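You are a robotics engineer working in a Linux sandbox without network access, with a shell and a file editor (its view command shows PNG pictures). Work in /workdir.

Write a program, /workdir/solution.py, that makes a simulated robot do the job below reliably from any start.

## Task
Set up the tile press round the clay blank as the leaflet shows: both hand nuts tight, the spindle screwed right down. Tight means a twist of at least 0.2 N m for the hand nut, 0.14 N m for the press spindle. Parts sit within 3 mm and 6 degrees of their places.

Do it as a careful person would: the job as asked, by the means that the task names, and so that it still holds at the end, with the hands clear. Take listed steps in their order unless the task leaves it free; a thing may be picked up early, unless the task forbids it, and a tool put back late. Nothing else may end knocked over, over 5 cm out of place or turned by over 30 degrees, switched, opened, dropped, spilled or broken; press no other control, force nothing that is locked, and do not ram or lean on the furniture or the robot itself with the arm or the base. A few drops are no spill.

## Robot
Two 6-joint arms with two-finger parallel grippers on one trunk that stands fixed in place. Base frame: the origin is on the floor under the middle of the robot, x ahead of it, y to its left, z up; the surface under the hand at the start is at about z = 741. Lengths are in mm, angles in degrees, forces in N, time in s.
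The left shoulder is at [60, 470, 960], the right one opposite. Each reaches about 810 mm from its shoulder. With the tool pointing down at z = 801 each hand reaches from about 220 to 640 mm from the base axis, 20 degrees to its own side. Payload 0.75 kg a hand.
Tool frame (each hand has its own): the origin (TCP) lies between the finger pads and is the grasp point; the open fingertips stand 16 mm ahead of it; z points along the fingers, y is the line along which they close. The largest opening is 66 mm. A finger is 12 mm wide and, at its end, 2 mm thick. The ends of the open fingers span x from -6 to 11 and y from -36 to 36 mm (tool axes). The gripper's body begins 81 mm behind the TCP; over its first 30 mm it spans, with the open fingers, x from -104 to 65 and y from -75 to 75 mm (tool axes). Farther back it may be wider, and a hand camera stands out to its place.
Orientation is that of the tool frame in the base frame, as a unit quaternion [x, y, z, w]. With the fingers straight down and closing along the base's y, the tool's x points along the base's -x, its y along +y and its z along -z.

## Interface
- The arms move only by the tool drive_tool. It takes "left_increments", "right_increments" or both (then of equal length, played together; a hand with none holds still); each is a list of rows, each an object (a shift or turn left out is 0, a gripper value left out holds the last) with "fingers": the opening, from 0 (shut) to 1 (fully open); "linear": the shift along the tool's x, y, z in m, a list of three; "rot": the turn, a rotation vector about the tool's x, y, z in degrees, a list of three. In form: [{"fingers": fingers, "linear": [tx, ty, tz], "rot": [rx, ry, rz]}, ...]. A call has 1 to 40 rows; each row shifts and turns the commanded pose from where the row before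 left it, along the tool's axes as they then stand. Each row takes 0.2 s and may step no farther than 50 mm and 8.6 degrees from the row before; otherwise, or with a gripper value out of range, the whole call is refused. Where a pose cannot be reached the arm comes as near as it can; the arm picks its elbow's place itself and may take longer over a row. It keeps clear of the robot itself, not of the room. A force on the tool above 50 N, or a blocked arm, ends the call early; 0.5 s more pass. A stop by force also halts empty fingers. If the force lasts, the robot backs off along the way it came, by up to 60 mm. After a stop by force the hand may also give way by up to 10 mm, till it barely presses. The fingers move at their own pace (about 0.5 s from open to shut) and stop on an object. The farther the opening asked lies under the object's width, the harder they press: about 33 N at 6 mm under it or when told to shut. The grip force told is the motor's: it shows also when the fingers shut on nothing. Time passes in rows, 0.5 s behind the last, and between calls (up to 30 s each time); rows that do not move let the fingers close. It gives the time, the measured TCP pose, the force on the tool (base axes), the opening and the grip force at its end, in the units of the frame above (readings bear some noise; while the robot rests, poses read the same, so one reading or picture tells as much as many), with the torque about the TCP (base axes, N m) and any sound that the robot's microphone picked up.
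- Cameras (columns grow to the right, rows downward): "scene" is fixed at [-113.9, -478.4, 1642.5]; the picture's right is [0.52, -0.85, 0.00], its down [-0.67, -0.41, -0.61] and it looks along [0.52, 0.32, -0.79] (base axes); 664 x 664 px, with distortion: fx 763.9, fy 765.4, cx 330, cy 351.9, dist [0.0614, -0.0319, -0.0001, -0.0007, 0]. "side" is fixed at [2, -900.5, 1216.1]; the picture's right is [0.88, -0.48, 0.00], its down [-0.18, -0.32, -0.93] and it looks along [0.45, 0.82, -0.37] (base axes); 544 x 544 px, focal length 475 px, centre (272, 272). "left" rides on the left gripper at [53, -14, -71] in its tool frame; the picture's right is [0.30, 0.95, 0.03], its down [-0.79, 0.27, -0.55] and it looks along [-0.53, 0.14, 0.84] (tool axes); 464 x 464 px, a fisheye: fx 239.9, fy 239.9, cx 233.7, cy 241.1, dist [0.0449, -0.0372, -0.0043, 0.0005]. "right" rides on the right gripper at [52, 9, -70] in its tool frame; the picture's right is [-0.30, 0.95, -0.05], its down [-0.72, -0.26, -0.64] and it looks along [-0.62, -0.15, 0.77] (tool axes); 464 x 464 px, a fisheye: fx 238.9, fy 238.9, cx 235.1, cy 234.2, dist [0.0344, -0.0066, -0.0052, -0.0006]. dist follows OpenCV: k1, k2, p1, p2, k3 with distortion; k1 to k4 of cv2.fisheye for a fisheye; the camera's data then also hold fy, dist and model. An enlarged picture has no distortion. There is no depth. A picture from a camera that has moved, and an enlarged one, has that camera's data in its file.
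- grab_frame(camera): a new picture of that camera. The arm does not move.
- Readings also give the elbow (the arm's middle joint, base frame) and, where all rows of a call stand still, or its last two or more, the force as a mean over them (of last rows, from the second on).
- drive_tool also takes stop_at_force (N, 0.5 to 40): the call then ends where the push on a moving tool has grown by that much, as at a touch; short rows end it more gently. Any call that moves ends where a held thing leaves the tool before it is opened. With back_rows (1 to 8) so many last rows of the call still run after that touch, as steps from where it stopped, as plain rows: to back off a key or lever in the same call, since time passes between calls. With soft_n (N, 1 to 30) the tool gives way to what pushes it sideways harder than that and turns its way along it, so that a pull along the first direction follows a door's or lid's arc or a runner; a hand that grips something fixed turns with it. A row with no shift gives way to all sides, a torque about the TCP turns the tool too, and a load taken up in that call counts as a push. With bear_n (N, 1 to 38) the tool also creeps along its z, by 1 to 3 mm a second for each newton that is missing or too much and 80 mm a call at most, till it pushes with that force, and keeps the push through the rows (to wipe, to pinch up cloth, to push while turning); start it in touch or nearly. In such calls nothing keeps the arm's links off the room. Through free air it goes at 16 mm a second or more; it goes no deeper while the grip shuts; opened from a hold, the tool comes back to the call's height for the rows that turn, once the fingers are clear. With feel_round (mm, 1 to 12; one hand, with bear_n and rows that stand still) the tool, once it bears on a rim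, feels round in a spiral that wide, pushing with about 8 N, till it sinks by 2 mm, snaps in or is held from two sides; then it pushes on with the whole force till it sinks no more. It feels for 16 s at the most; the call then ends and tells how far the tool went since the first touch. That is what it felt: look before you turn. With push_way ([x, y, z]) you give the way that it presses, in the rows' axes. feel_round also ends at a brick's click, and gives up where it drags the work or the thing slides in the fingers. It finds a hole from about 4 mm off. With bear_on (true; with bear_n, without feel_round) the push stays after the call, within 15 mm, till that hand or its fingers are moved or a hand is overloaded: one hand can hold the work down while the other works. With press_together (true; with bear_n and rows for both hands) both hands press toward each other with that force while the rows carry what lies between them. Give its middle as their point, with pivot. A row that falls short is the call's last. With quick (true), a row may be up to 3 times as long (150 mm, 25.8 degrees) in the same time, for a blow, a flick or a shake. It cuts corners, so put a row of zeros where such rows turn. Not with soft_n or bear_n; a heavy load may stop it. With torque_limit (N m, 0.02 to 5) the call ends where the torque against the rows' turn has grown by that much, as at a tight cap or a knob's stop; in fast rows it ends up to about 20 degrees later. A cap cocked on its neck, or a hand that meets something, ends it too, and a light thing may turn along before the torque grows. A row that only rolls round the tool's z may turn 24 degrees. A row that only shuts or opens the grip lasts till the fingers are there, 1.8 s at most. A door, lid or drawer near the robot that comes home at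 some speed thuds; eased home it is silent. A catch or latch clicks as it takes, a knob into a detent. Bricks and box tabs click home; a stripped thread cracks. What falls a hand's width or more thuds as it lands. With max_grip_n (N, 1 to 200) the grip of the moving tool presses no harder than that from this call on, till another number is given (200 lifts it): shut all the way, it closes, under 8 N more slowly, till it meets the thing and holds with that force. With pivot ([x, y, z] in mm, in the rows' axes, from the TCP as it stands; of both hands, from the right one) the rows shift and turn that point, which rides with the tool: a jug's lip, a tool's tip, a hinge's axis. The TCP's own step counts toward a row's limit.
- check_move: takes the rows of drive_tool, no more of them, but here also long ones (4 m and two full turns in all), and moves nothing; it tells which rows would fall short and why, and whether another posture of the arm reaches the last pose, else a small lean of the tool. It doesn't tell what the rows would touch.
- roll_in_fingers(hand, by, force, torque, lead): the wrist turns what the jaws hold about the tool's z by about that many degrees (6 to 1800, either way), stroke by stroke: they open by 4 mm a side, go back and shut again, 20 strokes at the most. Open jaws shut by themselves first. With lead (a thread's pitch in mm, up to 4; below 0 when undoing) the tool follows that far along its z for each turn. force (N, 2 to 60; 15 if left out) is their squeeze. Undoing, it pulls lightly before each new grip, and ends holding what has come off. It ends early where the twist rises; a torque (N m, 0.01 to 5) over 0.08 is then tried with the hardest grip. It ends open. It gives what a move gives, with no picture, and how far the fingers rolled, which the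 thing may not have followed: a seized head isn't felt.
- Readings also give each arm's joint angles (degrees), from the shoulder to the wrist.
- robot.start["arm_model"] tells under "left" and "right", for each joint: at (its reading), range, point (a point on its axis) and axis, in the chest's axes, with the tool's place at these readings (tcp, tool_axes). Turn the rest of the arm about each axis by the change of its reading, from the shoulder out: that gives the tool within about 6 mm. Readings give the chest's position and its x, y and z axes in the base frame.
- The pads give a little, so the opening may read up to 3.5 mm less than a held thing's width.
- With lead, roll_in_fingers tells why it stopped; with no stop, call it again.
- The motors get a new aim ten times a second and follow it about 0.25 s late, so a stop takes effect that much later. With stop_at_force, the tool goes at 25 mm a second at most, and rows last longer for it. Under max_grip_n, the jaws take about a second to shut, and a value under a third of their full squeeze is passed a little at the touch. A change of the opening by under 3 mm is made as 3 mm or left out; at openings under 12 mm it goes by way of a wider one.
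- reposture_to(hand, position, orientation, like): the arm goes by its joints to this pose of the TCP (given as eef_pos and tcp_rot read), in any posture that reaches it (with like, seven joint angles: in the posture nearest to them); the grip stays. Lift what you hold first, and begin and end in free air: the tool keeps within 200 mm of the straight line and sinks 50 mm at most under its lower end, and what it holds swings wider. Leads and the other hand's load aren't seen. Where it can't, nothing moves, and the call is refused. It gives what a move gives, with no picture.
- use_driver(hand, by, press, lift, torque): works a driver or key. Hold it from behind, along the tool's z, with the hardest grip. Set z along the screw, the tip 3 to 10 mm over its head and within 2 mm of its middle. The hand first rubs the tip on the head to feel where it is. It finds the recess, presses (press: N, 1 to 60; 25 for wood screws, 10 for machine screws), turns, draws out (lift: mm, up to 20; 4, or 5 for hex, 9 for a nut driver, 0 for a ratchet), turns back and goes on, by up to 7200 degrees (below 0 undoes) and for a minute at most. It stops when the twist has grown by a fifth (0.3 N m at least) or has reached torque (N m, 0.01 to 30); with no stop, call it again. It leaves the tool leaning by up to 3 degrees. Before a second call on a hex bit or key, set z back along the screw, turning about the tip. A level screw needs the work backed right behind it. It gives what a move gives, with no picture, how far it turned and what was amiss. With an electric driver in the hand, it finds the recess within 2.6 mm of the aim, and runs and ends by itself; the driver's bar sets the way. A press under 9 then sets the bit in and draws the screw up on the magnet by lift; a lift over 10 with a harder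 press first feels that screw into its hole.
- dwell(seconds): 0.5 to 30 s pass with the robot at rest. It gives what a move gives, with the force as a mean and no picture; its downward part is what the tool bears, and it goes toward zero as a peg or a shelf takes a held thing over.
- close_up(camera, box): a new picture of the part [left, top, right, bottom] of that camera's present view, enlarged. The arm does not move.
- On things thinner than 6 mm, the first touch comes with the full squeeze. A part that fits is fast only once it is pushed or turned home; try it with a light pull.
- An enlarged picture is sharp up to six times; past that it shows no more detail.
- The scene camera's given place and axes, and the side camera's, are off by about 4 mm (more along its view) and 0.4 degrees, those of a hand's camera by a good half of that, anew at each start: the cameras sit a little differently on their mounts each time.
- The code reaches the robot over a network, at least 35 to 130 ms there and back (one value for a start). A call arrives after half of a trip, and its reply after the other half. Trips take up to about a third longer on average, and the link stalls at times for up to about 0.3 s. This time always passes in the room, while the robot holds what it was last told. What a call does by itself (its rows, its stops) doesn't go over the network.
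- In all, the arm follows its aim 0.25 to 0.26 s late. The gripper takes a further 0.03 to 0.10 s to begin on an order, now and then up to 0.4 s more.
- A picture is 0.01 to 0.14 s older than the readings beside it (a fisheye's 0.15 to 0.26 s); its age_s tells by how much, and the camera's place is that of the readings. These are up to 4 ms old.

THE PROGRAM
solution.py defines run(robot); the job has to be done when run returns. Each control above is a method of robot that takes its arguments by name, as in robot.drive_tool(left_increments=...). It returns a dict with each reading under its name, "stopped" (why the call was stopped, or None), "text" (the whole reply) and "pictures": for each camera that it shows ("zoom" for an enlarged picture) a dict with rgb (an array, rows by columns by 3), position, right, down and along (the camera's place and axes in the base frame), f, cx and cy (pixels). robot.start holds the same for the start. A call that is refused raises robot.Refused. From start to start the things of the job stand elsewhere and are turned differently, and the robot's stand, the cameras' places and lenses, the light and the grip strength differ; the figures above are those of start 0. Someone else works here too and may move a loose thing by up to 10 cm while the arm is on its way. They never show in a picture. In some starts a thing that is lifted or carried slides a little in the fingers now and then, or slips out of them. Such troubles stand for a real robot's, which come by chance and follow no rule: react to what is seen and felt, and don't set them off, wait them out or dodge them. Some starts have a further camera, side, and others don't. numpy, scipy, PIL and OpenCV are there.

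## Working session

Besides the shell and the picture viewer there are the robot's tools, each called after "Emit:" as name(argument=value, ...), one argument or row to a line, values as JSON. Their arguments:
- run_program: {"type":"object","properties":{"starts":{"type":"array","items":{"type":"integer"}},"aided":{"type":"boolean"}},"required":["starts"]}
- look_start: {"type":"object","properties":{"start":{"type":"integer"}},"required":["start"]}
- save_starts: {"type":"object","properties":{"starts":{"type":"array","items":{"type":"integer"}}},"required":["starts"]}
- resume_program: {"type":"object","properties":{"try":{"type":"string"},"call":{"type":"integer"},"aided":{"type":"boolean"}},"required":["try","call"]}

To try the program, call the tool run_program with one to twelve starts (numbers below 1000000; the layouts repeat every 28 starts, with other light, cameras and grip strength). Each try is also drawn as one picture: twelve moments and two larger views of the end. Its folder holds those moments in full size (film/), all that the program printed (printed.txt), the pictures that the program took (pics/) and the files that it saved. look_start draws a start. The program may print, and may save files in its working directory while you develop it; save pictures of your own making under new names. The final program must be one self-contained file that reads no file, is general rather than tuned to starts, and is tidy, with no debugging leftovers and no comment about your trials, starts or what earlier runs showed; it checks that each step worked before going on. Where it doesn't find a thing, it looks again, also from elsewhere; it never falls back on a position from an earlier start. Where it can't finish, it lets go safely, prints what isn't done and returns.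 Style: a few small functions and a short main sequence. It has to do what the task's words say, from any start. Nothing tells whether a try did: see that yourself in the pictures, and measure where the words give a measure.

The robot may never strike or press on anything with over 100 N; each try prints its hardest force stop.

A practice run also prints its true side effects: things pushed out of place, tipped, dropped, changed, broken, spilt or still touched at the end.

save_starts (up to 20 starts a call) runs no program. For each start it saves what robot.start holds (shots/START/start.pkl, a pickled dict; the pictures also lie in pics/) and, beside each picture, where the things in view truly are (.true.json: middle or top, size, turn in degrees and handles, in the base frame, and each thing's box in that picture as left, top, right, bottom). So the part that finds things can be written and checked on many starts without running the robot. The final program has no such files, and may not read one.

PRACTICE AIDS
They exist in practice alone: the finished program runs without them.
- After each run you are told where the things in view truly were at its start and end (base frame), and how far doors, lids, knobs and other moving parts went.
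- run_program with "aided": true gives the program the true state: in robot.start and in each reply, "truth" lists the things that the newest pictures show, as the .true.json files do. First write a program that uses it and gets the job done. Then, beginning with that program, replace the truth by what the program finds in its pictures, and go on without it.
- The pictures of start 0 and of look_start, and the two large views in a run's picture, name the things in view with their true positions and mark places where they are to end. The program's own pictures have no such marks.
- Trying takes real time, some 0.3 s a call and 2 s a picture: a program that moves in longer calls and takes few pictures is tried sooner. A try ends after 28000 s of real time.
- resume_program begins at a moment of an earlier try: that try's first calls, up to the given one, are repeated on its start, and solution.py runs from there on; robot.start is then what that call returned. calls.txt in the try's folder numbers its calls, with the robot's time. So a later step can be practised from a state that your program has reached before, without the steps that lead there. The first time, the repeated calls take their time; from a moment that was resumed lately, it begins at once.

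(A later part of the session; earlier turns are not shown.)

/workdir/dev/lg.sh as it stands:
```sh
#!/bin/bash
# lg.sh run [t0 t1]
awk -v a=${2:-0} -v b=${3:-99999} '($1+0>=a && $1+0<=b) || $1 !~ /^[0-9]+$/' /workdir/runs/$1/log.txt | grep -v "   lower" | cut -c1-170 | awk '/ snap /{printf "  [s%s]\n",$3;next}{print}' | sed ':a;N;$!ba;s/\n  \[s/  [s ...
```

```bash
cd /workdir && dev/lg.sh 052_start197 | grep -B6 -A5 "TROUBLE" | cut -c1-170 | head -40; dev/lg.sh 052_start201 | sed -n '/MARK step 9/,/knob/p' | grep -v "locate" | cut -c1-170
```

```text
546 stop -35.21 [ 0.1 0.08 -0.37] row 7 (left hand): the torque grew by the amount asked
549 twists [0. 0.13 0.46] 25.2 
549 stroke 111.46 0.77 0.46 [0.16 0.03 0.46] [ 0.6 -0.6 0.5] 25.2
551 MARK step 8 nut
551 plan nut 0.43 now 0.37 direct 0.43 arm 0 goal [378.15 292.13 859.09] lean 15.0 14.81 w 26.09
561 locate nut 0.7 [ -0.06 0.19 -0.9 0. 0.02 -10.12] [s88]
561 TROUBLE the left arm cannot reach [335. -90. 802.]
584 search nut 170 [ 0.02 0.64 90. 0.43 179.99 0.17 2.68 0.63 88.63 0.41 134.22 0.26] [s89]
584 plan nut 0.44 now 0.38 direct 0.44 arm 0 goal [378.15 292.13 859.09] lean 15.0 14.81 w 26.09
605 locate nut 0.71 [ -0.58 0.49 -0.56 0. 0.03 -13.42] [s90]
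605 TROUBLE the left arm cannot reach [334. -89. 794.]
629 search nut 170 [ 0.02 0.56 90.02 0.4 179.99 0.17 2.78 0.52 92.62 0.39 179.17 0.11] [s91]
629 plan nut 0.45 now 0.39 direct 0.45 arm 0 goal [378.15 292.13 859.09] lean 14.99 14.9 w 26.09
649 locate nut 0.82 [ 0.08 -0.26 -1.34 -0.02 0.01 0.93] [s92]
654 locate nut 0.82 [-0.05 0.2 0.76 -0.01 0.01 -0.58] [s93]
657 locate nut 0.74 [-0.28 0.08 0.48 0.02 0.01 -0.11] [s94]
879 MARK step 9 spindle
879 plan spindle 13.61 now 7.57 direct 13.61 arm 0 goal [483.97 145.49 812.97] lean 44.43 34.99 w 46.26
909 pick spindle off [-0.49 0.03 0.93 -0.16 -0.21 -0.17]
910 gripped 44.7 46.26 32.9
919 hold spindle 0.41 [-0.18 0.01 -0.03 0. 0.01 0.02] 0.41 [-0.18 0.01 -0.03 0. 0.01 0.02] [s129]
924 lined 29.3 [ 0.48 1.33 34.26 0.14 0.09 0.02] [ 0.4 -0.1 0. ]
928 felt {'seconds': np.float64(3.8539027692307695)} [ 1.63 -0.55 25.5 -0.37 -0.39 -0.35] [0.3 1.4 4.5] 
929 seen [ 1.8 -0.71 25.35 -0.28 -0.45 -0.24]
943 felt {'feel_round': 4} [12.75 3.72 10.61 2.1 -0.17 -0.12] [-0.8 0.3 3.6] the left tool went : [6.3, 9.4, -14.6] / row 1 (left hand): SANK
944 seen [12.55 3.51 10.48 2.1 -0.13 -0.23]
949 hold spindle 0.39 [-0.13 0.04 0.03 -0. -0. -0.05] 0.56 [-1.68 -0.03 3.17 -3.03 -0.56 0.08] [s133]
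961 lined 29.3 [ 1.37 0.49 35.73 -0.07 -0.09 -0.21] [-0.1 0.4 0.2]
965 felt {'seconds': np.float64(3.8539027692307695)} [ 2.13 -0.19 21.21 0.07 -0.72 -0.62] [-1.5 2.9 5.2] 
966 seen [ 2.37 -0.17 21.4 0.01 -0.8 -0.62]
983 felt {'feel_round': 4} [-11.25 7.39 18.32 -1.29 -0.84 0.2 ] [ 5.5 -5.1 7. ] the left tool went : [-15.8, -4.8, -3.2]
984 seen [-10.98 7.88 18.43 -1.29 -0.96 0.43]
989 hold spindle 0.52 [ 0.16 -0.02 0.03 -0.01 0. -0. ] 0.52 [ 0.16 -0.02 0.03 -0.01 0. -0. ] [s137]
996 lined 29.3 [ 0.04 3.04 35.31 -0.06 -0.07 0.02] [ 1.3 -0.3 1.4]
1001 felt {'seconds': np.float64(3.8539027692307695)} [-1.21 2.19 17.97 -0.19 -0.31 -0.6 ] [-0.1 0.1 5.2] 
1002 seen [-1.42 2.32 18.21 -0.11 -0.42 -0.34]
1019 felt {'feel_round': 4} [-0.26 6.53 15.94 -0.07 -0.49 -0.2 ] [-0.4 -1.7 5.1] the left tool went : [-2.6, 3.6, -2.4]
1020 seen [ 0.04 6.51 15.85 -0.08 -0.47 -0.25]
1025 hold spindle 0.45 [-0.11 0.07 0.06 0. -0.01 -0.03] 0.6 [-0.66 0.04 0.16 -2.85 -9.06 0.04] [s141]
1035 lined 29.3 [ 0.61 -2.9 36.42 0.04 0.24 -0.38] [-0.1 -0.4 0.4]
1040 felt {'seconds': np.float64(3.8539027692307695)} [ 1.53 -3.83 21.25 -0.17 -0.16 -0.61] [-2.5 2.7 5.2] 
1041 seen [ 1.56 -3.66 21.16 -0.3 -0.15 -0.5 ]
1058 felt {'feel_round': 4} [-9.28 -1.9 18.16 -1.04 -0.83 -0.03] [ 3.1 -4.7 6.2] the left tool went : [-9.8, -7.5, -3.0]
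1059 seen [-9.4 -1.43 18.42 -0.9 -0.94 0.04]
1062 TROUBLE the spindle does not go in
1071 hold spindle 0.5 [-0.23 0.05 -0.04 0.03 0.01 -0.08] 0.5 [-0.23 0.05 -0.04 0.03 0.01 -0.08] [s145]
1092 search spindle 170 [ 73.17 0.67 179.93 0.36 0.02 0.31 55.02 0.35 72.19 0.21 179.04 0.31 1.63 0.28 70.64 0.29 72.95 0.6 0.37 0.02] [s147]
1092 plan spindle 1.11 now 0.64 direct 1.11 arm 0 goal [483.71 146.12 813.89] lean 48.17 24.64 w 46.26
1119 pick spindle off [ 0.39 -0.29 0.93 0.25 -0.21 -0.65]
1120 gripped 44.7 46.26 33.7
1127 hold spindle 0.69 [ 0.61 0.11 -0.09 0.1 0.67 -0.19] 0.69 [ 0.61 0.11 -0.09 0.1 0.67 -0.19] [s151]
1134 lined 29.3 [-0.7 0.01 34.48 0.03 0.11 0.06] [-0.4 -0.7 0.7]
1139 felt {'seconds': np.float64(3.8539027692307695)} [ 2.71 -0.4 -5.37 -0.11 -0.56 -0.36] [-2.8 1.8 9.3] 
1140 seen [ 3.05 -0.32 -4.8 -0.11 -0.63 -0.22]
1144 mounted spindle 0.54 [-0.52 0.23 -2.28 -0.48 0.97 1.21] [s155]
1153 knob [ 0.09 -0.28 -0.59 0.02 0.02 -2.42] hand [-1.43 -0.06 31.08 -0.18 0.32 3.09] [s158]
```

```bash
cd /workdir; cat /tmp/bash_jobs.1000/8616a25f4cd6/rc 2>/dev/null; wc -l /tmp/o0 /tmp/o1; cat /tmp/o0 /tmp/o1 | awk '$2>3 || $5>3 || $3-$4<0.3 || $6-$7<0.25'; ls src dev
```

```text
  61 /tmp/o0
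  61 /tmp/o1
 122 total
052_start204 0.0 0.72 0.0 0.0 0.73 0.51
049_start187 0.0 0.67 0.0 0.0 0.65 0.46
047_start176 0.0 0.73 0.0 0.0 0.81 0.58
044_start160 0.0 0.66 0.39 0.0 0.41 0.37
044_start158 0.0 0.82 0.0 0.0 0.77 0.54
044_start156 0.0 0.73 0.0 0.0 0.66 0.51
043_start150 0.13 0.72 0.19 0.31 0.75 0.62
042_start140 0.0 0.73 0.0 0.0 0.67 0.49
042_start135 0.0 0.7 0.0 0.0 0.62 0.44
042_start132 0.0 0.62 0.31 0.0 0.46 0.32
041_start126 0.42 0.67 0.45 0.45 0.73 0.46
040_start124 0.36 0.7 0.0 0.67 0.74 0.61
040_start120 0.03 0.77 0.0 0.0 0.75 0.62
039_start103 0.0 0.72 0.0 0.0 0.63 0.4
034_start112 0.0 0.76 0.0 0.0 0.78 0.57
027_start19 0.17 0.76 0.0 0.25 0.67 0.46
026_start20 0.0 0.73 0.0 0.19 0.56 0.36
052_start203 0.0 0.73 0.0 0.0 0.75 0.54
049_start192 0.0 0.75 0.0 0.0 0.69 0.53
049_start188 0.0 0.74 0.0 0.0 0.62 0.39
048_start184 0.0 0.7 0.0 0.0 0.63 0.39
044_start153 0.25 0.71 0.0 0.83 0.62 0.51
042_start136 0.0 0.63 0.0 0.09 0.63 0.47
041_start131 0.0 0.75 0.0 0.0 0.68 0.51
041_start127 0.15 0.65 0.0 0.0 0.58 0.34
034_start108 0.09 0.65 0.0 0.0 0.63 0.41
030_start101 0.0 0.7 0.41 0.0 0.78 0.41
029_start44 0.0 0.7 0.0 0.0 0.73 0.53
025_start21 0.0 0.71 0.0 0.0 0.59 0.39
025_start10 0.0 0.62 0.0 0.0 0.62 0.4
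dev:
bar.sh
build.sh
exp_common.py
final.sh
hooks.py
lg.sh
maps.py
mm.py
models.py
mont.py
nutstat.py
off.py
plot.py
sm.py
st.py
st2.py
st3.py
st4.py
sub.py
sv.py
t_cal.py
t_clay.py
t_col.py
t_det.py
t_drift.py
t_drift2.py
t_gleam.py
t_hole.py
t_model.py
t_model2.py
t_off.py
t_one.py
t_pin.py
t_pin2.py
t_pinsearch.py
t_pintop.py
t_plan.py
t_punch.py
t_red.py
t_rep.py
t_search.py
t_seek.py
t_sp.py
t_sp2.py
t_sp3.py
tab.py
tr.py
x_bar.py
x_drag.py
x_drop.py
x_flip.py
x_fric.py
x_guard.py
x_ins.py
x_lean.py
x_nut.py
x_pull.py
x_rep.py
x_res.py
x_slip.py
x_spin.py
x_stop.py
x_survey.py

src:
10_geometry.py
20_shapes.py
30_view.py
40_arm.py
45_parts.py
50_calibrate.py
60_detect.py
65_pins.py
70_bench.py
75_plan.py
80_handle.py
85_base.py
88_press.py
90_main.py
```

```bash
cd /workdir; cat src/75_plan.py
```

```text
# ---------------------------------------------------------------- choosing grasps

NEVER, PER_MOVE, BACK_OF_TABLE = 1e3, 0.7, 600
SPOTS = box(range(230, 580, 15), range(-330, 480, 15), [0])


def opening_for(width):
    return min(WIDE_OPEN, width + 12)


def leaning(tools):
    return np.degrees(np.arccos(np.clip(-tools[..., 2, 2], -1, 1)))


def crowding(bench, part):
    """Maps of the heights of all other things, with ever wider margins round them."""
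    heights, margins = bench.heights([part]), ((2, 0), (4, 10), (8, 16), (12, 22))
    return np.stack([np.maximum(grown(heights, margin), bench.stand(room)) for margin, room in margins], -1)


def pose_costs(bench, arm, tools, opening, maps):
    """How awkward each of these tool poses is, from lean, cant, reach and room round the hand; NEVER where it can't be."""
    costs, lean = np.full(len(tools), NEVER), leaning(tools)
    use = np.flatnonzero(lean < 63)
    leeway = np.minimum(arm.leeway(tools[use]), arm.leeway(shift(z=25) @ tools[use])) if len(use) else use
    use, leeway = use[leeway > 0], leeway[leeway > 0]
    hand = np.float32(arm.hand_points(opening))
    slack = np.float32(bench.table + 0.04 * (TIP[2, 3] - hand[:, 2]) - 1)
    for first in range(0, len(use), 500):
        batch = use[first:first + 500]
        points = hand @ np.float32(tools[batch, :3, :3]).transpose(0, 2, 1) + np.float32(tools[batch, None, :3, 3])
        hits = (points[..., 2:] - slack[:, None] < maps[cells(points)]).any(1)
        costs[batch] = hits @ [NEVER, 1.0, 0.3, 0.1] + (lean[batch] / 60) ** 2
    canted = opening * (1 - norm(tools[use, :2, 1], axis=1)) > 7
    costs[use] += np.interp(leeway, (0, 4, 22), (4, 0.4, 0)) + 4 * canted
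    for barred in arm.barred:
        costs += 3 * (norm((tools - barred) * [150, 150, 150, 1], axis=(1, 2)) < 80)
    return costs


def grasp_costs(bench, part, frames):
    """For each pose of the part, each arm and each grasp, how awkward it is to take or leave it there."""
    (grasps, widths, firm), maps = part.grasps(bench.arms[0]), crowding(bench, part)
    costs = np.zeros((len(frames), 2, len(grasps)))
    for (k, arm), width in product(enumerate(bench.arms), set(widths)):
        tools = (np.array(frames)[:, None] @ grasps[widths == width]).reshape(-1, 4, 4)
        costs[:, k, widths == width] = pose_costs(bench, arm, tools, opening_for(width), maps).reshape(len(frames), -1)
    return costs + 0.3 * ~firm


def clearance(free):
    """A map of how far each free cell is from the nearest that is not."""
    return cv2.distanceTransform(free.astype(np.uint8), cv2.DIST_L2, 5) * CELL


def free_poses(bench, part, count, rests, avoid=np.False_):
    """A spread of poses in which the part could be laid on the table, the more the nearer to the robot's middle."""
    room = clearance(~grown(~bench.area, 14) & (bench.heights([part]) == 0) & (GROUND[..., 0] < BACK_OF_TABLE) & ~avoid)
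    attitudes, found = [spin(yaw) @ rest for yaw in ROUND for rest in rests], []
    for k, attitude in enumerate(attitudes):
        points = apply(attitude, part.shape.points)
        points = np.r_[points[ConvexHull(points[:, :2]).vertices], points[::10]]
        found += [(*spot[:2], k, spare) for spot, spare in zip(SPOTS, room[cells(SPOTS[:, None] + points)].min(1)) if spare > 12]
    found = np.reshape(found, (-1, 4))
    appeal = np.minimum(found[:, 3], 35) / (1 + (found[:, 1] / 150) ** 2)
    chosen = found[np.argsort(bench.chance.exponential(size=len(found)) / appeal)[:count]]
    return [shift(x, y, bench.table) @ attitudes[int(k)] for x, y, k, _ in chosen]


def next_move(bench, part, goals, goal_costs, avoid=np.False_):
    """The first move (arm, grasp's number, pose, its number if it's a goal) on the easiest way of the part to any goal.
    The part is laid down on the way where that lets a hand take it better. Where there is no way, the arm is None."""
    now = np.minimum(grasp_costs(bench, part, [part.frame]), grasp_costs(bench, part, [shift(z=3) @ part.frame]) + 5)
    frames, costs = list(goals), goal_costs
    for count in (100, 400):
        if (now + costs).min() > (1.3 if count == 100 else 4):
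            stops = free_poses(bench, part, count, part.may_rest(), avoid)
            at_stops, onward = grasp_costs(bench, part, stops), goal_costs.min(0)
            for _ in range(2):
                via = at_stops + (at_stops + onward).min((1, 2), keepdims=True) + PER_MOVE * (5 if part.kind == "pin" else 1)
                onward = np.minimum(onward, via.min(0))
            frames, costs = frames + stops, np.concatenate([costs, via])
    k, arm, grasp = np.unravel_index((now + costs).argmin(), costs.shape)
    log("plan", part.kind, (now + costs).min(), "now", now[0, arm, grasp], "direct", (now + goal_costs).min(), "arm", arm, "goal" if k < len(goals) else "via", frames[k][:3, 3],  #DEV
        "lean", leaning(part.frame @ part.known_grasps[0][grasp]), leaning(frames[k] @ part.known_grasps[0][grasp]), "w", part.known_grasps[1][grasp])  #DEV
    return bench.arms[arm] if (now + costs).min() < NEVER else None, grasp, frames[k], k if k < len(goals) else None
```

```bash
cd /workdir; cat src/80_handle.py
```

```text
# ---------------------------------------------------------------- taking and leaving things

def reach_for(bench, arm, part, grasp, opening):
    """Brings the open fingers round a part, watching it on the way."""
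    arm.grip(opening)
    before = part.middle
    bench.travel(arm, shift(z=part.points[:, 2].max() - apply(part.frame @ grasp, TIP[:3, 3])[2] + 35) @ part.frame @ grasp)
    if bench.locate(arm.look(), part) < SURE or norm(part.middle - before) > 14:
        raise Trouble(f"the {part.kind} is not where it was")
    for height, tolerance in ((part.points[:, 2].max() - apply(part.frame @ grasp, TIP[:3, 3])[2] + 8, 3.0), (0, 1.5)):
        arm.lower(shift(z=height) @ part.frame @ grasp, tolerance)
        if bench.locate(arm.look(), part, 0) < 0.75 * SURE:
            raise Trouble(f"the {part.kind} has been moved")


def roomy_opening(bench, arm, part, grasp, width):
    """How far to open for a grasp. Given room to spare, it is wider for a slim lying part, which rolls off at a touch."""
    tools, slim = np.array([part.frame @ grasp]), width < 12 and tilt(part.frame) > 30
    for extra in (12, 6):
        if slim and pose_costs(bench, arm, tools, opening_for(width + extra) + 5, crowding(bench, part))[0] < NEVER:
            return opening_for(width + extra)
    return opening_for(width)


def pick(bench, arm, part, number):
    """Takes a part with the grasp of that number, and lifts it clear."""
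    grasp, width, _ = (column[number] for column in part.grasps(arm))
    part.misses.append(part.frame)
    reach_for(bench, arm, part, grasp, roomy_opening(bench, arm, part, grasp, width))
    if len(bench.group(part)) > 1:
        part.nests["taken from"] = part.frame
    log("pick", part.kind, "off", gap(part.frame @ grasp, arm.tool()))  #DEV
    if np.ptp(part.points[:, 2]) < 9:
        arm.bear(2, 1.0)
    hold = inv(arm.tool()) @ part.frame
    opening = arm.grip(0, SQUEEZE.get(part.kind, 200))
    log("gripped", opening, width, arm.value("finger_force"))  #DEV
    if not -4.5 < opening - width < 3:
        raise Trouble(f"the fingers did not get hold of the {part.kind}")
    arm.load, arm.hold = part, shift(y=-(hold @ grasp @ TIP)[1, 3]) @ hold
    part.misses, part.lifted = [], True
    arm.rise(32, 5)


def find_in_hand(view, part, hold):
    """The pose of a held part and the share of its edges found. The farther it seems to have slid, the more clearly
    the picture has to say so."""
    pinch, axes, steps = view.tool @ TIP, view.tool[:3, :3], np.linspace(-7.7, 7.7, 23)
    local, shifts = inv(TIP) @ hold, box(steps, [0], steps + 3) @ axes.T
    fits = [fit([view], [(part.shape, local)], pinch, (0.7, 0.4, 0.3, 0.8, 0.5, 1.5), 1.2, axes=axes)]
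    for angle in range(-16, 17, 4):
        guess = slide([view], part.shape, [pinch @ spin(cant, X) @ spin(angle, Y) @ local for cant in (0, -3, 3)], shifts)
        fits.append(fit([view], [(part.shape, local)], guess @ inv(local), (5, 0.5, 5, 2, 8, 2), 1.5, axes=axes))
    doubts = [0] + [0.05 + 0.009 * norm(gap(frame, pinch)) for frame, _ in fits[1:]]
    frame, score = fits[np.argmax([score - doubt for (_, score), doubt in zip(fits, doubts)])]
    log("hold", part.kind, fits[0][1], gap(inv(pinch) @ fits[0][0], np.eye(4)), score, gap(inv(pinch) @ frame, np.eye(4)))  #DEV
    snap("hold " + part.kind, view, ([(part.shape, local)], fits[0][0], []), *[([(part.shape, local)], frame, [])] * (frame is not fits[0][0]))  #DEV
    return frame @ local, score


def measure_hold(arm):
    """Measures how the load sits in the fingers, and tells whether it was recognised there."""
    part = arm.load
    view = arm.look(None if np.ptp(part.shape.points) > 85 else around(apply(arm.tool() @ arm.hold, part.shape.points), 18))
    frame, score = find_in_hand(view, part, arm.hold)
    if view.opening < 3:
        raise Trouble(f"the {part.kind} has slipped out of the fingers")
    if score > 0.5 * SURE:
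        arm.hold, part.frame = inv(view.tool) @ frame, frame
    return score > 0.5 * SURE


def let_go(arm, height=45):
    """Opens the fingers a little and draws them up."""
    arm.load = None
    arm.grip(float(arm.value("opening")) + 13)
    arm.rise(height)


def put(bench, arm, frame):
    """Lays the load on the table."""
    part = arm.load
    bench.travel(arm, shift(z=25) @ frame @ inv(arm.hold))
    measure_hold(arm)
    arm.lower(shift(z=9) @ frame @ inv(arm.hold), 5.0)
    arm.line(shift(z=-3) @ frame @ inv(arm.hold), 4)
    part.frame = frame
    let_go(arm)
    if bench.locate(arm.look(), part) < SURE:
        raise Trouble(f"the {part.kind} did not stay where it was laid")
    part.nests["laid"] = part.frame


def shoves(bench, part):
    """The ways to push a part with the shut fingertips: how awkward each is, the arm, its first and last pose."""
    maps, points, middle = crowding(bench, part), part.points, part.middle
    height = max(points[:, 2].max() - 9, bench.table + 3)
    attitudes = np.array([spin(yaw) @ spin(lean, Y) @ DOWN @ inv(TIP) for yaw in ROUND[::3] for lean in (-35, 0, 35)])
    for angle in ROUND:
        way = turn(Z * angle)[:, 0]
        along, across, _ = ((points[points[:, 2] > height - 6] - middle) @ turn(Z * angle)).T
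        start = middle + way * (along[abs(across) < 14].min(initial=0) - 14) + Z * (height - middle[2])
        tools = pose(start) @ spin(angle) @ attitudes
        blocked = (maps.mean(2) + 200 * ~bench.area)[cells(points + np.outer((15, 30, 45), way)[:, None])].mean()
        for arm in bench.arms:
            costs = sum(pose_costs(bench, arm, pose(way * step) @ tools, 0, maps) for step in (0, 20, 40, 60)) / 4
            tool = tools[costs.argmin()]
            yield costs.min() + blocked / 3 + np.ptp(points @ way) / 50, arm, tool, pose(60 * way) @ tool


def shove(bench, part):
    """Pushes a part that no hand can take off what it leans on, off its narrow side or towards free room."""
    cost, arm, start, end = min(shoves(bench, part), key=lambda found: found[0])
    log("shove", cost, start @ TIP[:, 3], gap(end, start)[:2])  #DEV
    part.misses.append(part.frame)
    if cost < NEVER / 4:
        reach_for(bench, arm, part, inv(part.frame) @ start, 0)
        arm.line(end, 4)
        arm.rise(45)


def fetch(bench, part, goals, costs, avoid=np.False_):
    """Takes a part so that it can be brought to one of the goals. Gives the arm that holds it and the goal's number."""
    for _ in range(6):
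        arm, grasp, frame, goal = next_move(bench, part, goals, costs, avoid)
        if arm is None:
            shove(bench, part)
            raise Trouble(f"no hand could bring the {part.kind} to its place")
        if apply(frame, part.shape.points)[:, 2].min() < bench.table + 2:
            bench.check_spot(part, frame)
        pick(bench, arm, part, grasp)
        if goal is not None:
            return arm, goal
        put(bench, arm, frame)
    raise Trouble(f"the {part.kind} does not come to lie as a hand needs it")


def set_aside(bench, part, avoid):
    """Moves a part out of an area."""
    goals = free_poses(bench, part, 150, part.may_rest(), avoid)
    arm, goal = fetch(bench, part, goals, grasp_costs(bench, part, goals))
    put(bench, arm, goals[goal])


def lay_down(bench, arm):
    """Lays the load on any free spot: the way it usually lies, or else with the hand upright."""
    part = arm.load
    arm.rise(50, 5)
    for rests in (part.may_rest(), [part.lying(DOWN @ pose(axes=arm.hold[:3, :3]))]):
        frames = np.reshape(free_poses(bench, part, 400, rests), (-1, 1, 4, 4)) @ np.array(part.twins)
        tools = frames.reshape(-1, 4, 4) @ inv(arm.hold)
        costs = pose_costs(bench, arm, tools, opening_for(arm.value("opening")), crowding(bench, part))
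        if costs.min(initial=NEVER) < NEVER:
            return put(bench, arm, tools[costs.argmin()] @ arm.hold)


def still_holds(arm):
    """Whether the fingers, told to shut, still meet their load."""
    before = float(arm.value("opening"))
    return before > 3 and arm.grip(0, SQUEEZE.get(arm.load.kind, 200)) > before - 3


def empty_hand(bench, arm):
    """Lays down what the hand still holds, and draws it up clear of everything."""
    for _ in range(2):
        if arm.load:
            arm.load.frame = arm.tool() @ arm.hold
        if arm.load and still_holds(arm):
            with suppress(Trouble):
                lay_down(bench, arm)
    if arm.load or arm.tool()[2, 3] < bench.table + 190:
        let_go(arm, max(10, bench.table + 200 - arm.tool()[2, 3]))


def persist(step, bench, part, *details):
    """Does a step with a part. After any trouble it frees the hands, finds the part anew and tries again."""
    astray = []
    for _ in range(10):
        try:
            for thing in dict.fromkeys(astray):
                for arm in bench.arms:
                    empty_hand(bench, arm)
                bench.search(thing)
            return step(bench, part, *details)
        except Trouble as trouble:
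            print(f"Trying again, as {trouble}.")
            log("TROUBLE", trouble)  #DEV
            DEBUG["truth"](bench, bench.arms[0], part.kind)  #DEV
            astray = [*trouble.astray, part]
    raise Lost(f"there is no end of trouble with the {part.kind}")
```

```bash
cd /workdir; cat src/60_detect.py; cat src/45_parts.py
```

```text
# ---------------------------------------------------------------- finding things

CORNER, FAR_CORNER, CELL = np.array([140.0, -620.0]), np.array([860.0, 680.0]), 2.0
GROUND = ground_grid(CORNER, FAR_CORNER, CELL, 0)
FLAT_SLACK = (10, 10, 1.5, 0.3, 0.3, 10)


def cells(points):
    """The index into a map of the ground for each point."""
    index = ((points[..., :2] - CORNER) / CELL + 0.5).astype(np.int32)
    return np.clip(index[..., 0], 0, GROUND.shape[0] - 1), np.clip(index[..., 1], 0, GROUND.shape[1] - 1)


def footprint(points):
    corners = cv2.convexHull(np.stack(cells(points)[::-1], -1))
    return cv2.fillConvexPoly(np.zeros(GROUND.shape[:2], np.uint8), corners, 1) > 0


def disc(centre, radius):
    return norm((GROUND - centre)[..., :2], axis=2) < radius


def grown(area, margin):
    brush = cv2.getStructuringElement(cv2.MORPH_ELLIPSE, (2 * int(margin / CELL) + 1,) * 2)
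    return cv2.dilate(area.astype(np.float32), brush).astype(area.dtype)


def top_view(views, z):
    """The views joined into one from above, sharp at this height, in colours relative to the table's."""
    grid, total, weights = GROUND + Z * z, np.full(GROUND.shape, -5e-7), 1e-7
    for view in views:
        rgb, seen = view.colours(grid)
        colours, steep = np.log(rgb + np.float32(8)), unit(view.eye - grid)[..., 2]
        below = colours[seen & (steep > 0.65) & (abs(grid[..., 0] - 450) < 200) & (abs(grid[..., 1] - 80) < 420)]
        if len(below) > 500:
            table = np.median(below[below[:, 2] >= np.median(below[:, 2])], 0)
            weight = (steep ** 12 * cv2.blur(np.float32(~grown(~seen, 10)), (7, 7)))[..., None]
            total, weights = total + (colours - table) * weight, weights + weight
    return np.float32(total / weights @ np.array([[1 / 3, 1, 0], [1 / 3, -1, 1], [1 / 3, 0, -1]]))


def edge_maps(top):
    """For eight directions of an edge, how clearly the top view shows one."""
    down, across = (cv2.Sobel(top, cv2.CV_32F, *way) / 8 for way in ((0, 1), (1, 0)))
    for angle in np.radians(np.arange(8, dtype=np.float32) * 22.5):
        c, s = np.cos(angle), np.sin(angle)
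        strength = np.maximum(norm(across * c - down * s, axis=2) - norm(down * c + across * s, axis=2), 0)
        yield cv2.blur(cv2.dilate(strength ** 2 / (strength ** 2 + 0.025 ** 2), np.ones((3, 3))), (3, 3))


def pattern_mean(maps, offsets):
    """For each cell, the mean of the maps' values, each taken at its offset from that cell."""
    steps = np.round(offsets[:, :2] / CELL).astype(int)
    return sum(np.roll(values, -step, (0, 1)) for values, step in zip(maps, steps)) / len(steps)


def likeness(part, top):
    """A map of how like the part's colour the top view is."""
    colour, spread = COLOURS[part.kind]
    return np.float32(np.exp(-0.5 * (((top - colour) / spread) ** 2).sum(2)))


def colour_match(part, views, frame):
    """How well the views show the part's colour in this pose, from 0 to 1."""
    core = apply(frame, part.shape.core)
    return min(1.0, 2 * likeness(part, top_view(views, core[:, 2].max()))[cells(core)].mean())


def proposals(part, rest, views, table, allowed):
    """The poses at which the part, lying this way, best matches the top view, each with its match in colour."""
    level = np.median(part.shape.visible(rest, Z * 1e4)[0][:, 2])
    top, upright = top_view(views, table + level), abs(rest[2, 2]) > 0.99
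    edges, alike = list(edge_maps(top)), likeness(part, top)
    angles = np.arange(0, 360 / len(part.twins) if upright else 360, min(10, 700 / np.ptp(part.shape.points)))
    scores, hues = [], []
    for angle in angles:
        points, ways, _ = part.shape.visible(spin(angle) @ rest, Z * 1e4)
        use = np.flatnonzero((abs(ways[:, 2]) < 0.7) & (abs(points[:, 2] - level) < 25))
        use = use[::len(use) // 90 + 1]
        outline = pattern_mean([edges[round(heading(way) / 22.5) % 8] for way in ways[use]], points[use])
        hues.append(pattern_mean(repeat(alike), apply(spin(angle) @ rest, part.shape.core)))
        scores.append(hues[-1] * outline ** 2 * allowed)
    scores = np.array(scores)
    for _ in range(4 if upright else 12):
        k, *cell = np.unravel_index(scores.argmax(), scores.shape)
        yield pose(GROUND[tuple(cell)] + Z * table) @ spin(angles[k]) @ rest, hues[k][tuple(cell)]
        similar = np.cos(np.radians(angles - angles[k])) > (-2 if upright else 0.9)
        scores[similar[:, None, None] & disc(GROUND[tuple(cell)], 16)] = 0


def facing(views, point, count=4):
    """The views that show this point best."""
    near = sorted((view for view in views if norm(view.eye - point) < 520), key=lambda view: norm(view.eye - point))
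    return [v for v in near if v.contains(v.project(point), 25)[0] and not hidden(point[None], v.eye, v.fingers(), -3)[0]][:count]


def settle_on_table(part, views, frame, reach, blockers=()):
    """The pose of a part that lies on the table within reach of this pose, and the share of its edges found."""
    centre, steps = pose(apply(frame, part.shape.middle)), np.linspace(-reach, reach, 19)
    turned = [centre @ spin(k * 120 / np.ptp(part.shape.points)) @ inv(centre) @ frame for k in range(-2, 3)]
    frame = slide(views, part.shape, turned, box(steps, steps, [0]), blockers)
    return fit(views, part.alone, frame, FLAT_SLACK, 3, blockers)


def table_area(top):
    """Where the table is: within the long straight edges at which the darker floor ends."""
    area, slope = np.ones(GROUND.shape[:2], bool), np.stack(np.gradient(cv2.blur(top[..., 0], (3, 3))), -1)
    bright = np.clip(2 * top[..., 0] + 2.2, 0, 1)
    for inward in (0, 90):
        rises = []
        for angle in np.arange(inward - 20, inward + 20, 0.5):
            normal = turn(Z * angle)[:, 0]
            depth = np.int32((GROUND @ normal + 1200) / CELL)
            rise = np.bincount(depth.ravel(), (np.clip(slope @ normal[:2], -0.1, 0.1) * bright).ravel())
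            rises.append((rise.max(), depth > rise.argmax()))
        rise, inside = max(rises, key=lambda found: found[0])
        DEBUG[inward] = rise  #DEV
        area &= inside | (rise < 4)
    return area


def come_to_rest(part, frame, surface):
    """The pose, raised and tipped so that the part's middle is as low as this map of heights allows."""
    points, centre = apply(frame, part.shape.points), pose(apply(frame, part.shape.middle))
    x, y, _ = (points - centre[:3, 3]).T
    rise, *slopes = linprog([1, 0, 0], np.c_[-np.ones(len(x)), -y, x], points[:, 2] - surface[cells(points)],
                            bounds=[(None, None), (-0.8, 0.8), (-0.8, 0.8)]).x
    tipping = unit(np.array(slopes)) * np.degrees(np.arctan(norm(slopes)))
    return nudged(centre, np.r_[0, 0, rise, tipping, 0]) @ inv(centre) @ frame


def settle_on_things(part, views, frame, surface, blockers):
    """The pose of a part that lies on or against other things near this pose, and the share of its edges found."""
    shifts, fits = box(*[range(-8, 9, 2)] * 2, (-5, 0, 5)), []
    for step in box((-5, 5), (-5, 5), [0]):
        guess = slide(views, part.shape, [come_to_rest(part, pose(step) @ frame, surface)], shifts, blockers)
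        fits.append(fit(views, part.alone, guess, (8, 8, 8, 4, 4, 8), 5, blockers))
    return max(fits, key=lambda found: found[1] * part.credit(found[0]))


def wrong_face(part, view, frame):
    """Whether a part in this pose would show its boss or flower where the picture doesn't, or the other way round."""
    if part.kind not in FACES or abs(frame[2, 2]) < 0.7:
        return False
    (*radii, on_top), upright = FACES[part.kind], frame[2, 2] > 0
    rings = [at_height(ring(radius * part.scale), 2 * part.shape.middle[2] * upright) for radius in radii]
    inner, outer = np.log(view.colours(apply(frame, rings))[0][..., 0] + 16.0)
    ripple, brighter = np.median(abs(inner - np.roll(inner, 2))), np.median(inner) - np.median(outer)
    DEBUG["boss"] = ripple, brighter  #DEV
    return (ripple > 0.035 if part.kind == "die" else brighter > 0.22) != (upright == on_top)


def detect(part, rest, views, table, allowed, others, surface=None):
    """The likeliest pose of a part that lies this way within the allowed area, and how sure it is.
    It is sought on the table, or on a surface that is given as a map of heights."""
    blockers, best = [solid for other in others for solid in other.solids], (rest, 0.0)
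    taken = np.any([footprint(other.points) for other in others], 0)
    level, allowed = (table, allowed & ~taken) if surface is None else (table + 15, allowed & grown(surface > table, 80))
    for frame, hue in proposals(part, rest, views, level, allowed):
        near = facing(views, apply(frame, part.shape.middle))
        if near:
            frame, score = (settle_on_table(part, near, frame, 9, blockers) if surface is None
                            else settle_on_things(part, near, frame, surface, blockers))
            if allowed[cells(apply(frame, part.shape.middle))] and distance(apply(frame, part.shape.points), blockers).min() > -4:
                score *= min(1.0, 2 * hue) if surface is None else colour_match(part, near, frame)
                score *= part.credit(frame) * (0.3 if wrong_face(part, near[0], frame) else 1)
                DEBUG.setdefault("cand", []).append((part.kind, frame, score, hue, DEBUG.get("boss")))  #DEV
                best = max(best, (frame, score - 0.05 * (surface is not None)), key=lambda found: found[1])
    return best


def measure_scale(parts, views):
    """The parts' true scale and the table's height, from where the parts seem to be in each view."""
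    sights = []
    for part in parts:
        found = [(*fit([view], part.alone, part.frame, (20, 20, 20, 0.3, 0.3, 3), 8), view.eye) for view in views]
        found = sorted(found, key=lambda item: -item[1] / norm(item[2] - part.middle))[:6]
        sights.append([(eye, frame[:3, 3] - eye) for frame, _, eye in found])
    eyes, rays = np.moveaxis(sights, 2, 0)
    ratios = np.arange(0.9, 1.1, 0.001)
    places = eyes + ratios[:, None, None, None] * rays
    best = norm(places - np.median(places, 2, keepdims=True), axis=3).sum((1, 2)).argmin()
    DEBUG["scale"] = places[best][0], 0  #DEV
    return parts[0].scale * ratios[best], np.median(places[best, ..., 2])


# ---------------------------------------------------------------- the parts (sizes at a scale of 1)

HOLES, POSTS = (-38.0, 38.0), (-75.0, 75.0)
PLATE_TOP, POST_TOP, STUD_TOP, PIN_FOOT, PIN_LENGTH = 20.3, 96.0, 124.5, 7.5, 46.0
PINS_IN_HOLDER = box((-20, 20), [0], [4.5])
PETALS = [((ring(1, corners=12) * [7.3, 3.6] + [12, 0]) @ turn(Z * angle)[:2, :2], 13) for angle in range(0, 360, 45)]
SHAPES = {
    "base": ([(rect(200, 100), 0, PLATE_TOP)] + [(ring(9, x), PLATE_TOP, POST_TOP) for x in POSTS]
             + [(ring(4, x, 16), POST_TOP, STUD_TOP) for x in POSTS], [(ring(4.2, x), PLATE_TOP) for x in HOLES]),
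    "crossbar": ([(rect(190, 32), 0, 15.3), (ring(12), 15.3, 19)],
                 [(ring(6.4), z) for z in (0, 19)] + [(ring(4.7, x), z) for x in POSTS for z in (0, 15.3)]),
    "punch": ([(rect(45.2, 45.2), 0, 9.6), (ring(11), 9.6, 28)],),
    "mould": ([(rect(100, 56), 0, 20)], [(rect(46.8, 46.8), 20)] + [(ring(4.65, x), 20) for x in HOLES],
              [(rect(27, 56, x), 0, 20) for x in (-36.5, 36.5)] + [(rect(46, 5, 0, y), 0, 20) for y in (-25.5, 25.5)]),
    "pin holder": ([(rect(80, 44), 0, 20)], [(ring(5.2, x), 20) for x in (-20, 20)]),
    "clay": ([(rect(43, 43), 0, 11)],),
    "spindle holder": ([(rect(70, 70), 0, 40)],),
    "die": ([(rect(100, 56), 0, 9), (rect(45, 45), 9, 13)], PETALS + [(ring(4.65, x), z) for x in HOLES for z in (0, 9)]),
    "spindle": ([(ring(3, corners=16), 0, 4.6), (ring(5.7, corners=96), 4.6, 41.5), (ring(9.3), 41.5, 46.3),
                 (ring(6.7), 46.3, 65), (ring(24.4), 65, 79)],),
    "nut": ([(ring(9), 0, 2.5), (ring(15, corners=8), 2.5, 16)], [(ring(4.35), 16)]),
    "pin": ([(ring(4, corners=20), 0.4, 44.8), (ring(2.9, corners=20), 45.2, PIN_LENGTH)],),
}
# Against the table's colour, as logarithms: brightness, red less green, green less blue; then their spreads.
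TEAL, WOOD = ((-0.75, -0.35, -0.1), (0.35, 0.15, 0.2)), ((-0.5, 0.19, 0.3), (0.35, 0.1, 0.25))
BLACK = (-1.3, 0, -0.06), (0.5, 0.12, 0.15)
COLOURS = {"base": TEAL, "crossbar": TEAL, "pin holder": WOOD, "spindle holder": WOOD, "nut": BLACK, "spindle": BLACK,
           "punch": ((-1.1, 0.92, 0.3), (0.6, 0.26, 1.3)), "clay": ((-0.56, 0.43, 0.2), (0.38, 0.15, 0.4)),
           "die": ((-0.08, 0.03, 0.11), (0.3, 0.08, 0.12)), "mould": ((-0.32, 0, -0.07), (0.32, 0.08, 0.11))}
# The ways in which a part may lie, as turns about its y axis; the usual one comes first.
RESTS = {"spindle": (73, 180), "spindle holder": (0, 90), "pin": (90, 0), "nut": (0, 90, 180), "clay": (0, 90),
         "punch": (0, 35, 123), "die": (0, 90, 180), "crossbar": (0, 90, 180)}
# Further ways in which a part may land when it falls.
FALLEN = {"die": [spin(90, X)], "mould": [spin(90, X)], "crossbar": [spin(90, X)], "spindle": [spin(0, Y), spin(55, Y)]}
# Parts with a bright boss or a flower on one face: a radius on it, a radius beside it, and whether that face is the top.
FACES = {"nut": (6.7, 11.5, False), "crossbar": (9.2, 14.5, True), "die": (13.5, 24, True)}
# How many ways round its z axis a part looks the same.
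FOLDS = {"clay": 4, "punch": 4, "spindle holder": 4, "nut": 8, "spindle": 24, "pin": 12}
# Where the fingers take a part: x and z on it, the pose of that spot from the fingertips, its width, the ways round,
# and whether that grip is firm enough to put the part into the press.
ROUND, BOTH_WAYS, CROSSWISE = range(0, 360, 15), (0, 180), (90, 270)
ASKEW = [way + angle for way in BOTH_WAYS for angle in range(-45, 46, 15)]
GRIPS = {
    "pin": [(0, 28, shift(), 8, ROUND[::2], True), (0, 39, shift(), 8, BOTH_WAYS, False)]
    + [(0, 23, shift(x, 0, -1) @ spin(90, X), PIN_LENGTH, ROUND, False) for x in (-3.5, 3.5)],
    "clay": [(0, 3.8, shift(), 43, ROUND[::6], True)],
    "punch": [(0, 18, shift(z=-3), 22, ROUND, True)],
    "crossbar": [(0, 6, shift(), 32, BOTH_WAYS, True)] + [(0, 7, spin(cant, X), 32, BOTH_WAYS, False) for cant in (-13, 13)],
    "die": [(0, 3.5, shift(x), 56, BOTH_WAYS, True) for x in (0, 8)] + [(0, 9.3, shift(), 45, CROSSWISE, False)],
    "mould": [(0, 7, shift(x), 56, BOTH_WAYS, True) for x in (0, 8)]
    + [(x, 10, shift(), 27, CROSSWISE, False) for x in (-36.5, 36.5)],
    "nut": [(0, 7, shift(-3.5), 27.7, ROUND[::3], True)],
    "base": [(x, 60, shift(z=-22), 18, ROUND, False) for x in POSTS],
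    "spindle": [(0, 71, shift(-2, 0, -3), 48, ASKEW, True), (0, 25, shift(z=-4), 11, ASKEW, False)],
}
SQUEEZE = {"clay": 4.0}


class Part:
    """A thing on the table. Once it is in the press, place is its pose in the base's frame.
    Berths are places there into which it may fall by itself, nests are poses in which it has lain, and misses are poses
    in which a hand failed to take it."""

    def __init__(self, kind, scale, frame=np.eye(4)):
        self.kind, self.scale, self.frame, self.place = kind, scale, frame, None
        self.berths, self.nests, self.misses, self.lifted, self.known_grasps = [], {}, [], False, None
        self.shape = Shape(scale, *SHAPES[kind])
        self.alone = [(self.shape, np.eye(4))]
        self.twins = [spin(angle) for angle in range(0, 360, 360 // FOLDS.get(kind, 2))]
        self.rests = [self.lying(spin(angle, Y)) for angle in RESTS.get(kind, (0,))]

    def lying(self, axes):
        """The pose with these axes that has the middle over the origin and the lowest point at height 0."""
        return shift(*-apply(axes, self.shape.middle)[:2], -apply(axes, self.shape.points)[:, 2].min()) @ axes

    def may_rest(self):
        """The ways in which it may be laid down: the one nearest to how it is turned now, and the more usual ones."""
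        return self.rests[:np.argmax([rest[2, :3] @ self.frame[2, :3] for rest in self.rests]) + 1]

    def likely_rests(self):
        """The ways in which it may be found. A long part stays the right way up till it is lifted."""
        if self.lifted and self.kind in FALLEN:
            return self.rests + [self.lying(axes) for axes in FALLEN[self.kind]]
        return self.rests[:1] if np.ptp(self.shape.points[:, 0]) > 85 else self.rests

    def credit(self, frame):
        """What a sighting in this pose is worth: less for each miss there, and for a long part on its end or side."""
        here, *missed = (np.r_[apply(seen, self.shape.middle), tilt(seen)] for seen in [frame] + self.misses)
        on_end, on_side = np.ptp(apply(frame, self.shape.points)[:, 2]) > 88, abs(frame[2, 1]) > 0.8
        return 0.85 ** (sum(norm(here - there) < 10 for there in missed) + 3 * on_end + on_side)

    @property
    def middle(self):
        return apply(self.frame, self.shape.middle)

    @property
    def points(self):
        return apply(self.frame, self.shape.points)

    @property
    def solids(self):
        return placed(self.shape.solids, self.frame)

    def grasps(self, arm):
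        """The tool's poses, in the part's frame, in which the hand can take it; the width and firmness of each."""
        if self.known_grasps is None:
            found, attitudes = [], np.array([np.eye(4)] + self.rests)
            for x, z, spot, width, yaws, firm in GRIPS[self.kind]:
                hand, pinch = arm.hand_points(width * self.scale + 9), TIP @ spot
                for yaw, lean in product(yaws, range(-180, 180, 5) if spot[2, 2] > 0.5 else BOTH_WAYS):
                    corner = Z * 4.8 * abs(np.sin(np.radians(lean))) * (spot[2, 3] == 0)
                    frame = pose(self.scale * (X * x + Z * z) + corner) @ spin(yaw) @ spin(lean, Y) @ DOWN @ inv(pinch)
                    if (attitudes @ frame)[:, 2, 2].min() < -0.45:
                        room = distance(apply(frame, hand), self.shape.solids)
                        found += [(frame, width * self.scale, firm)] * all(room > 0.04 * (TIP[2, 3] - hand[:, 2]))
            self.known_grasps = [np.array(column) for column in zip(*found)]
        return self.known_grasps
```

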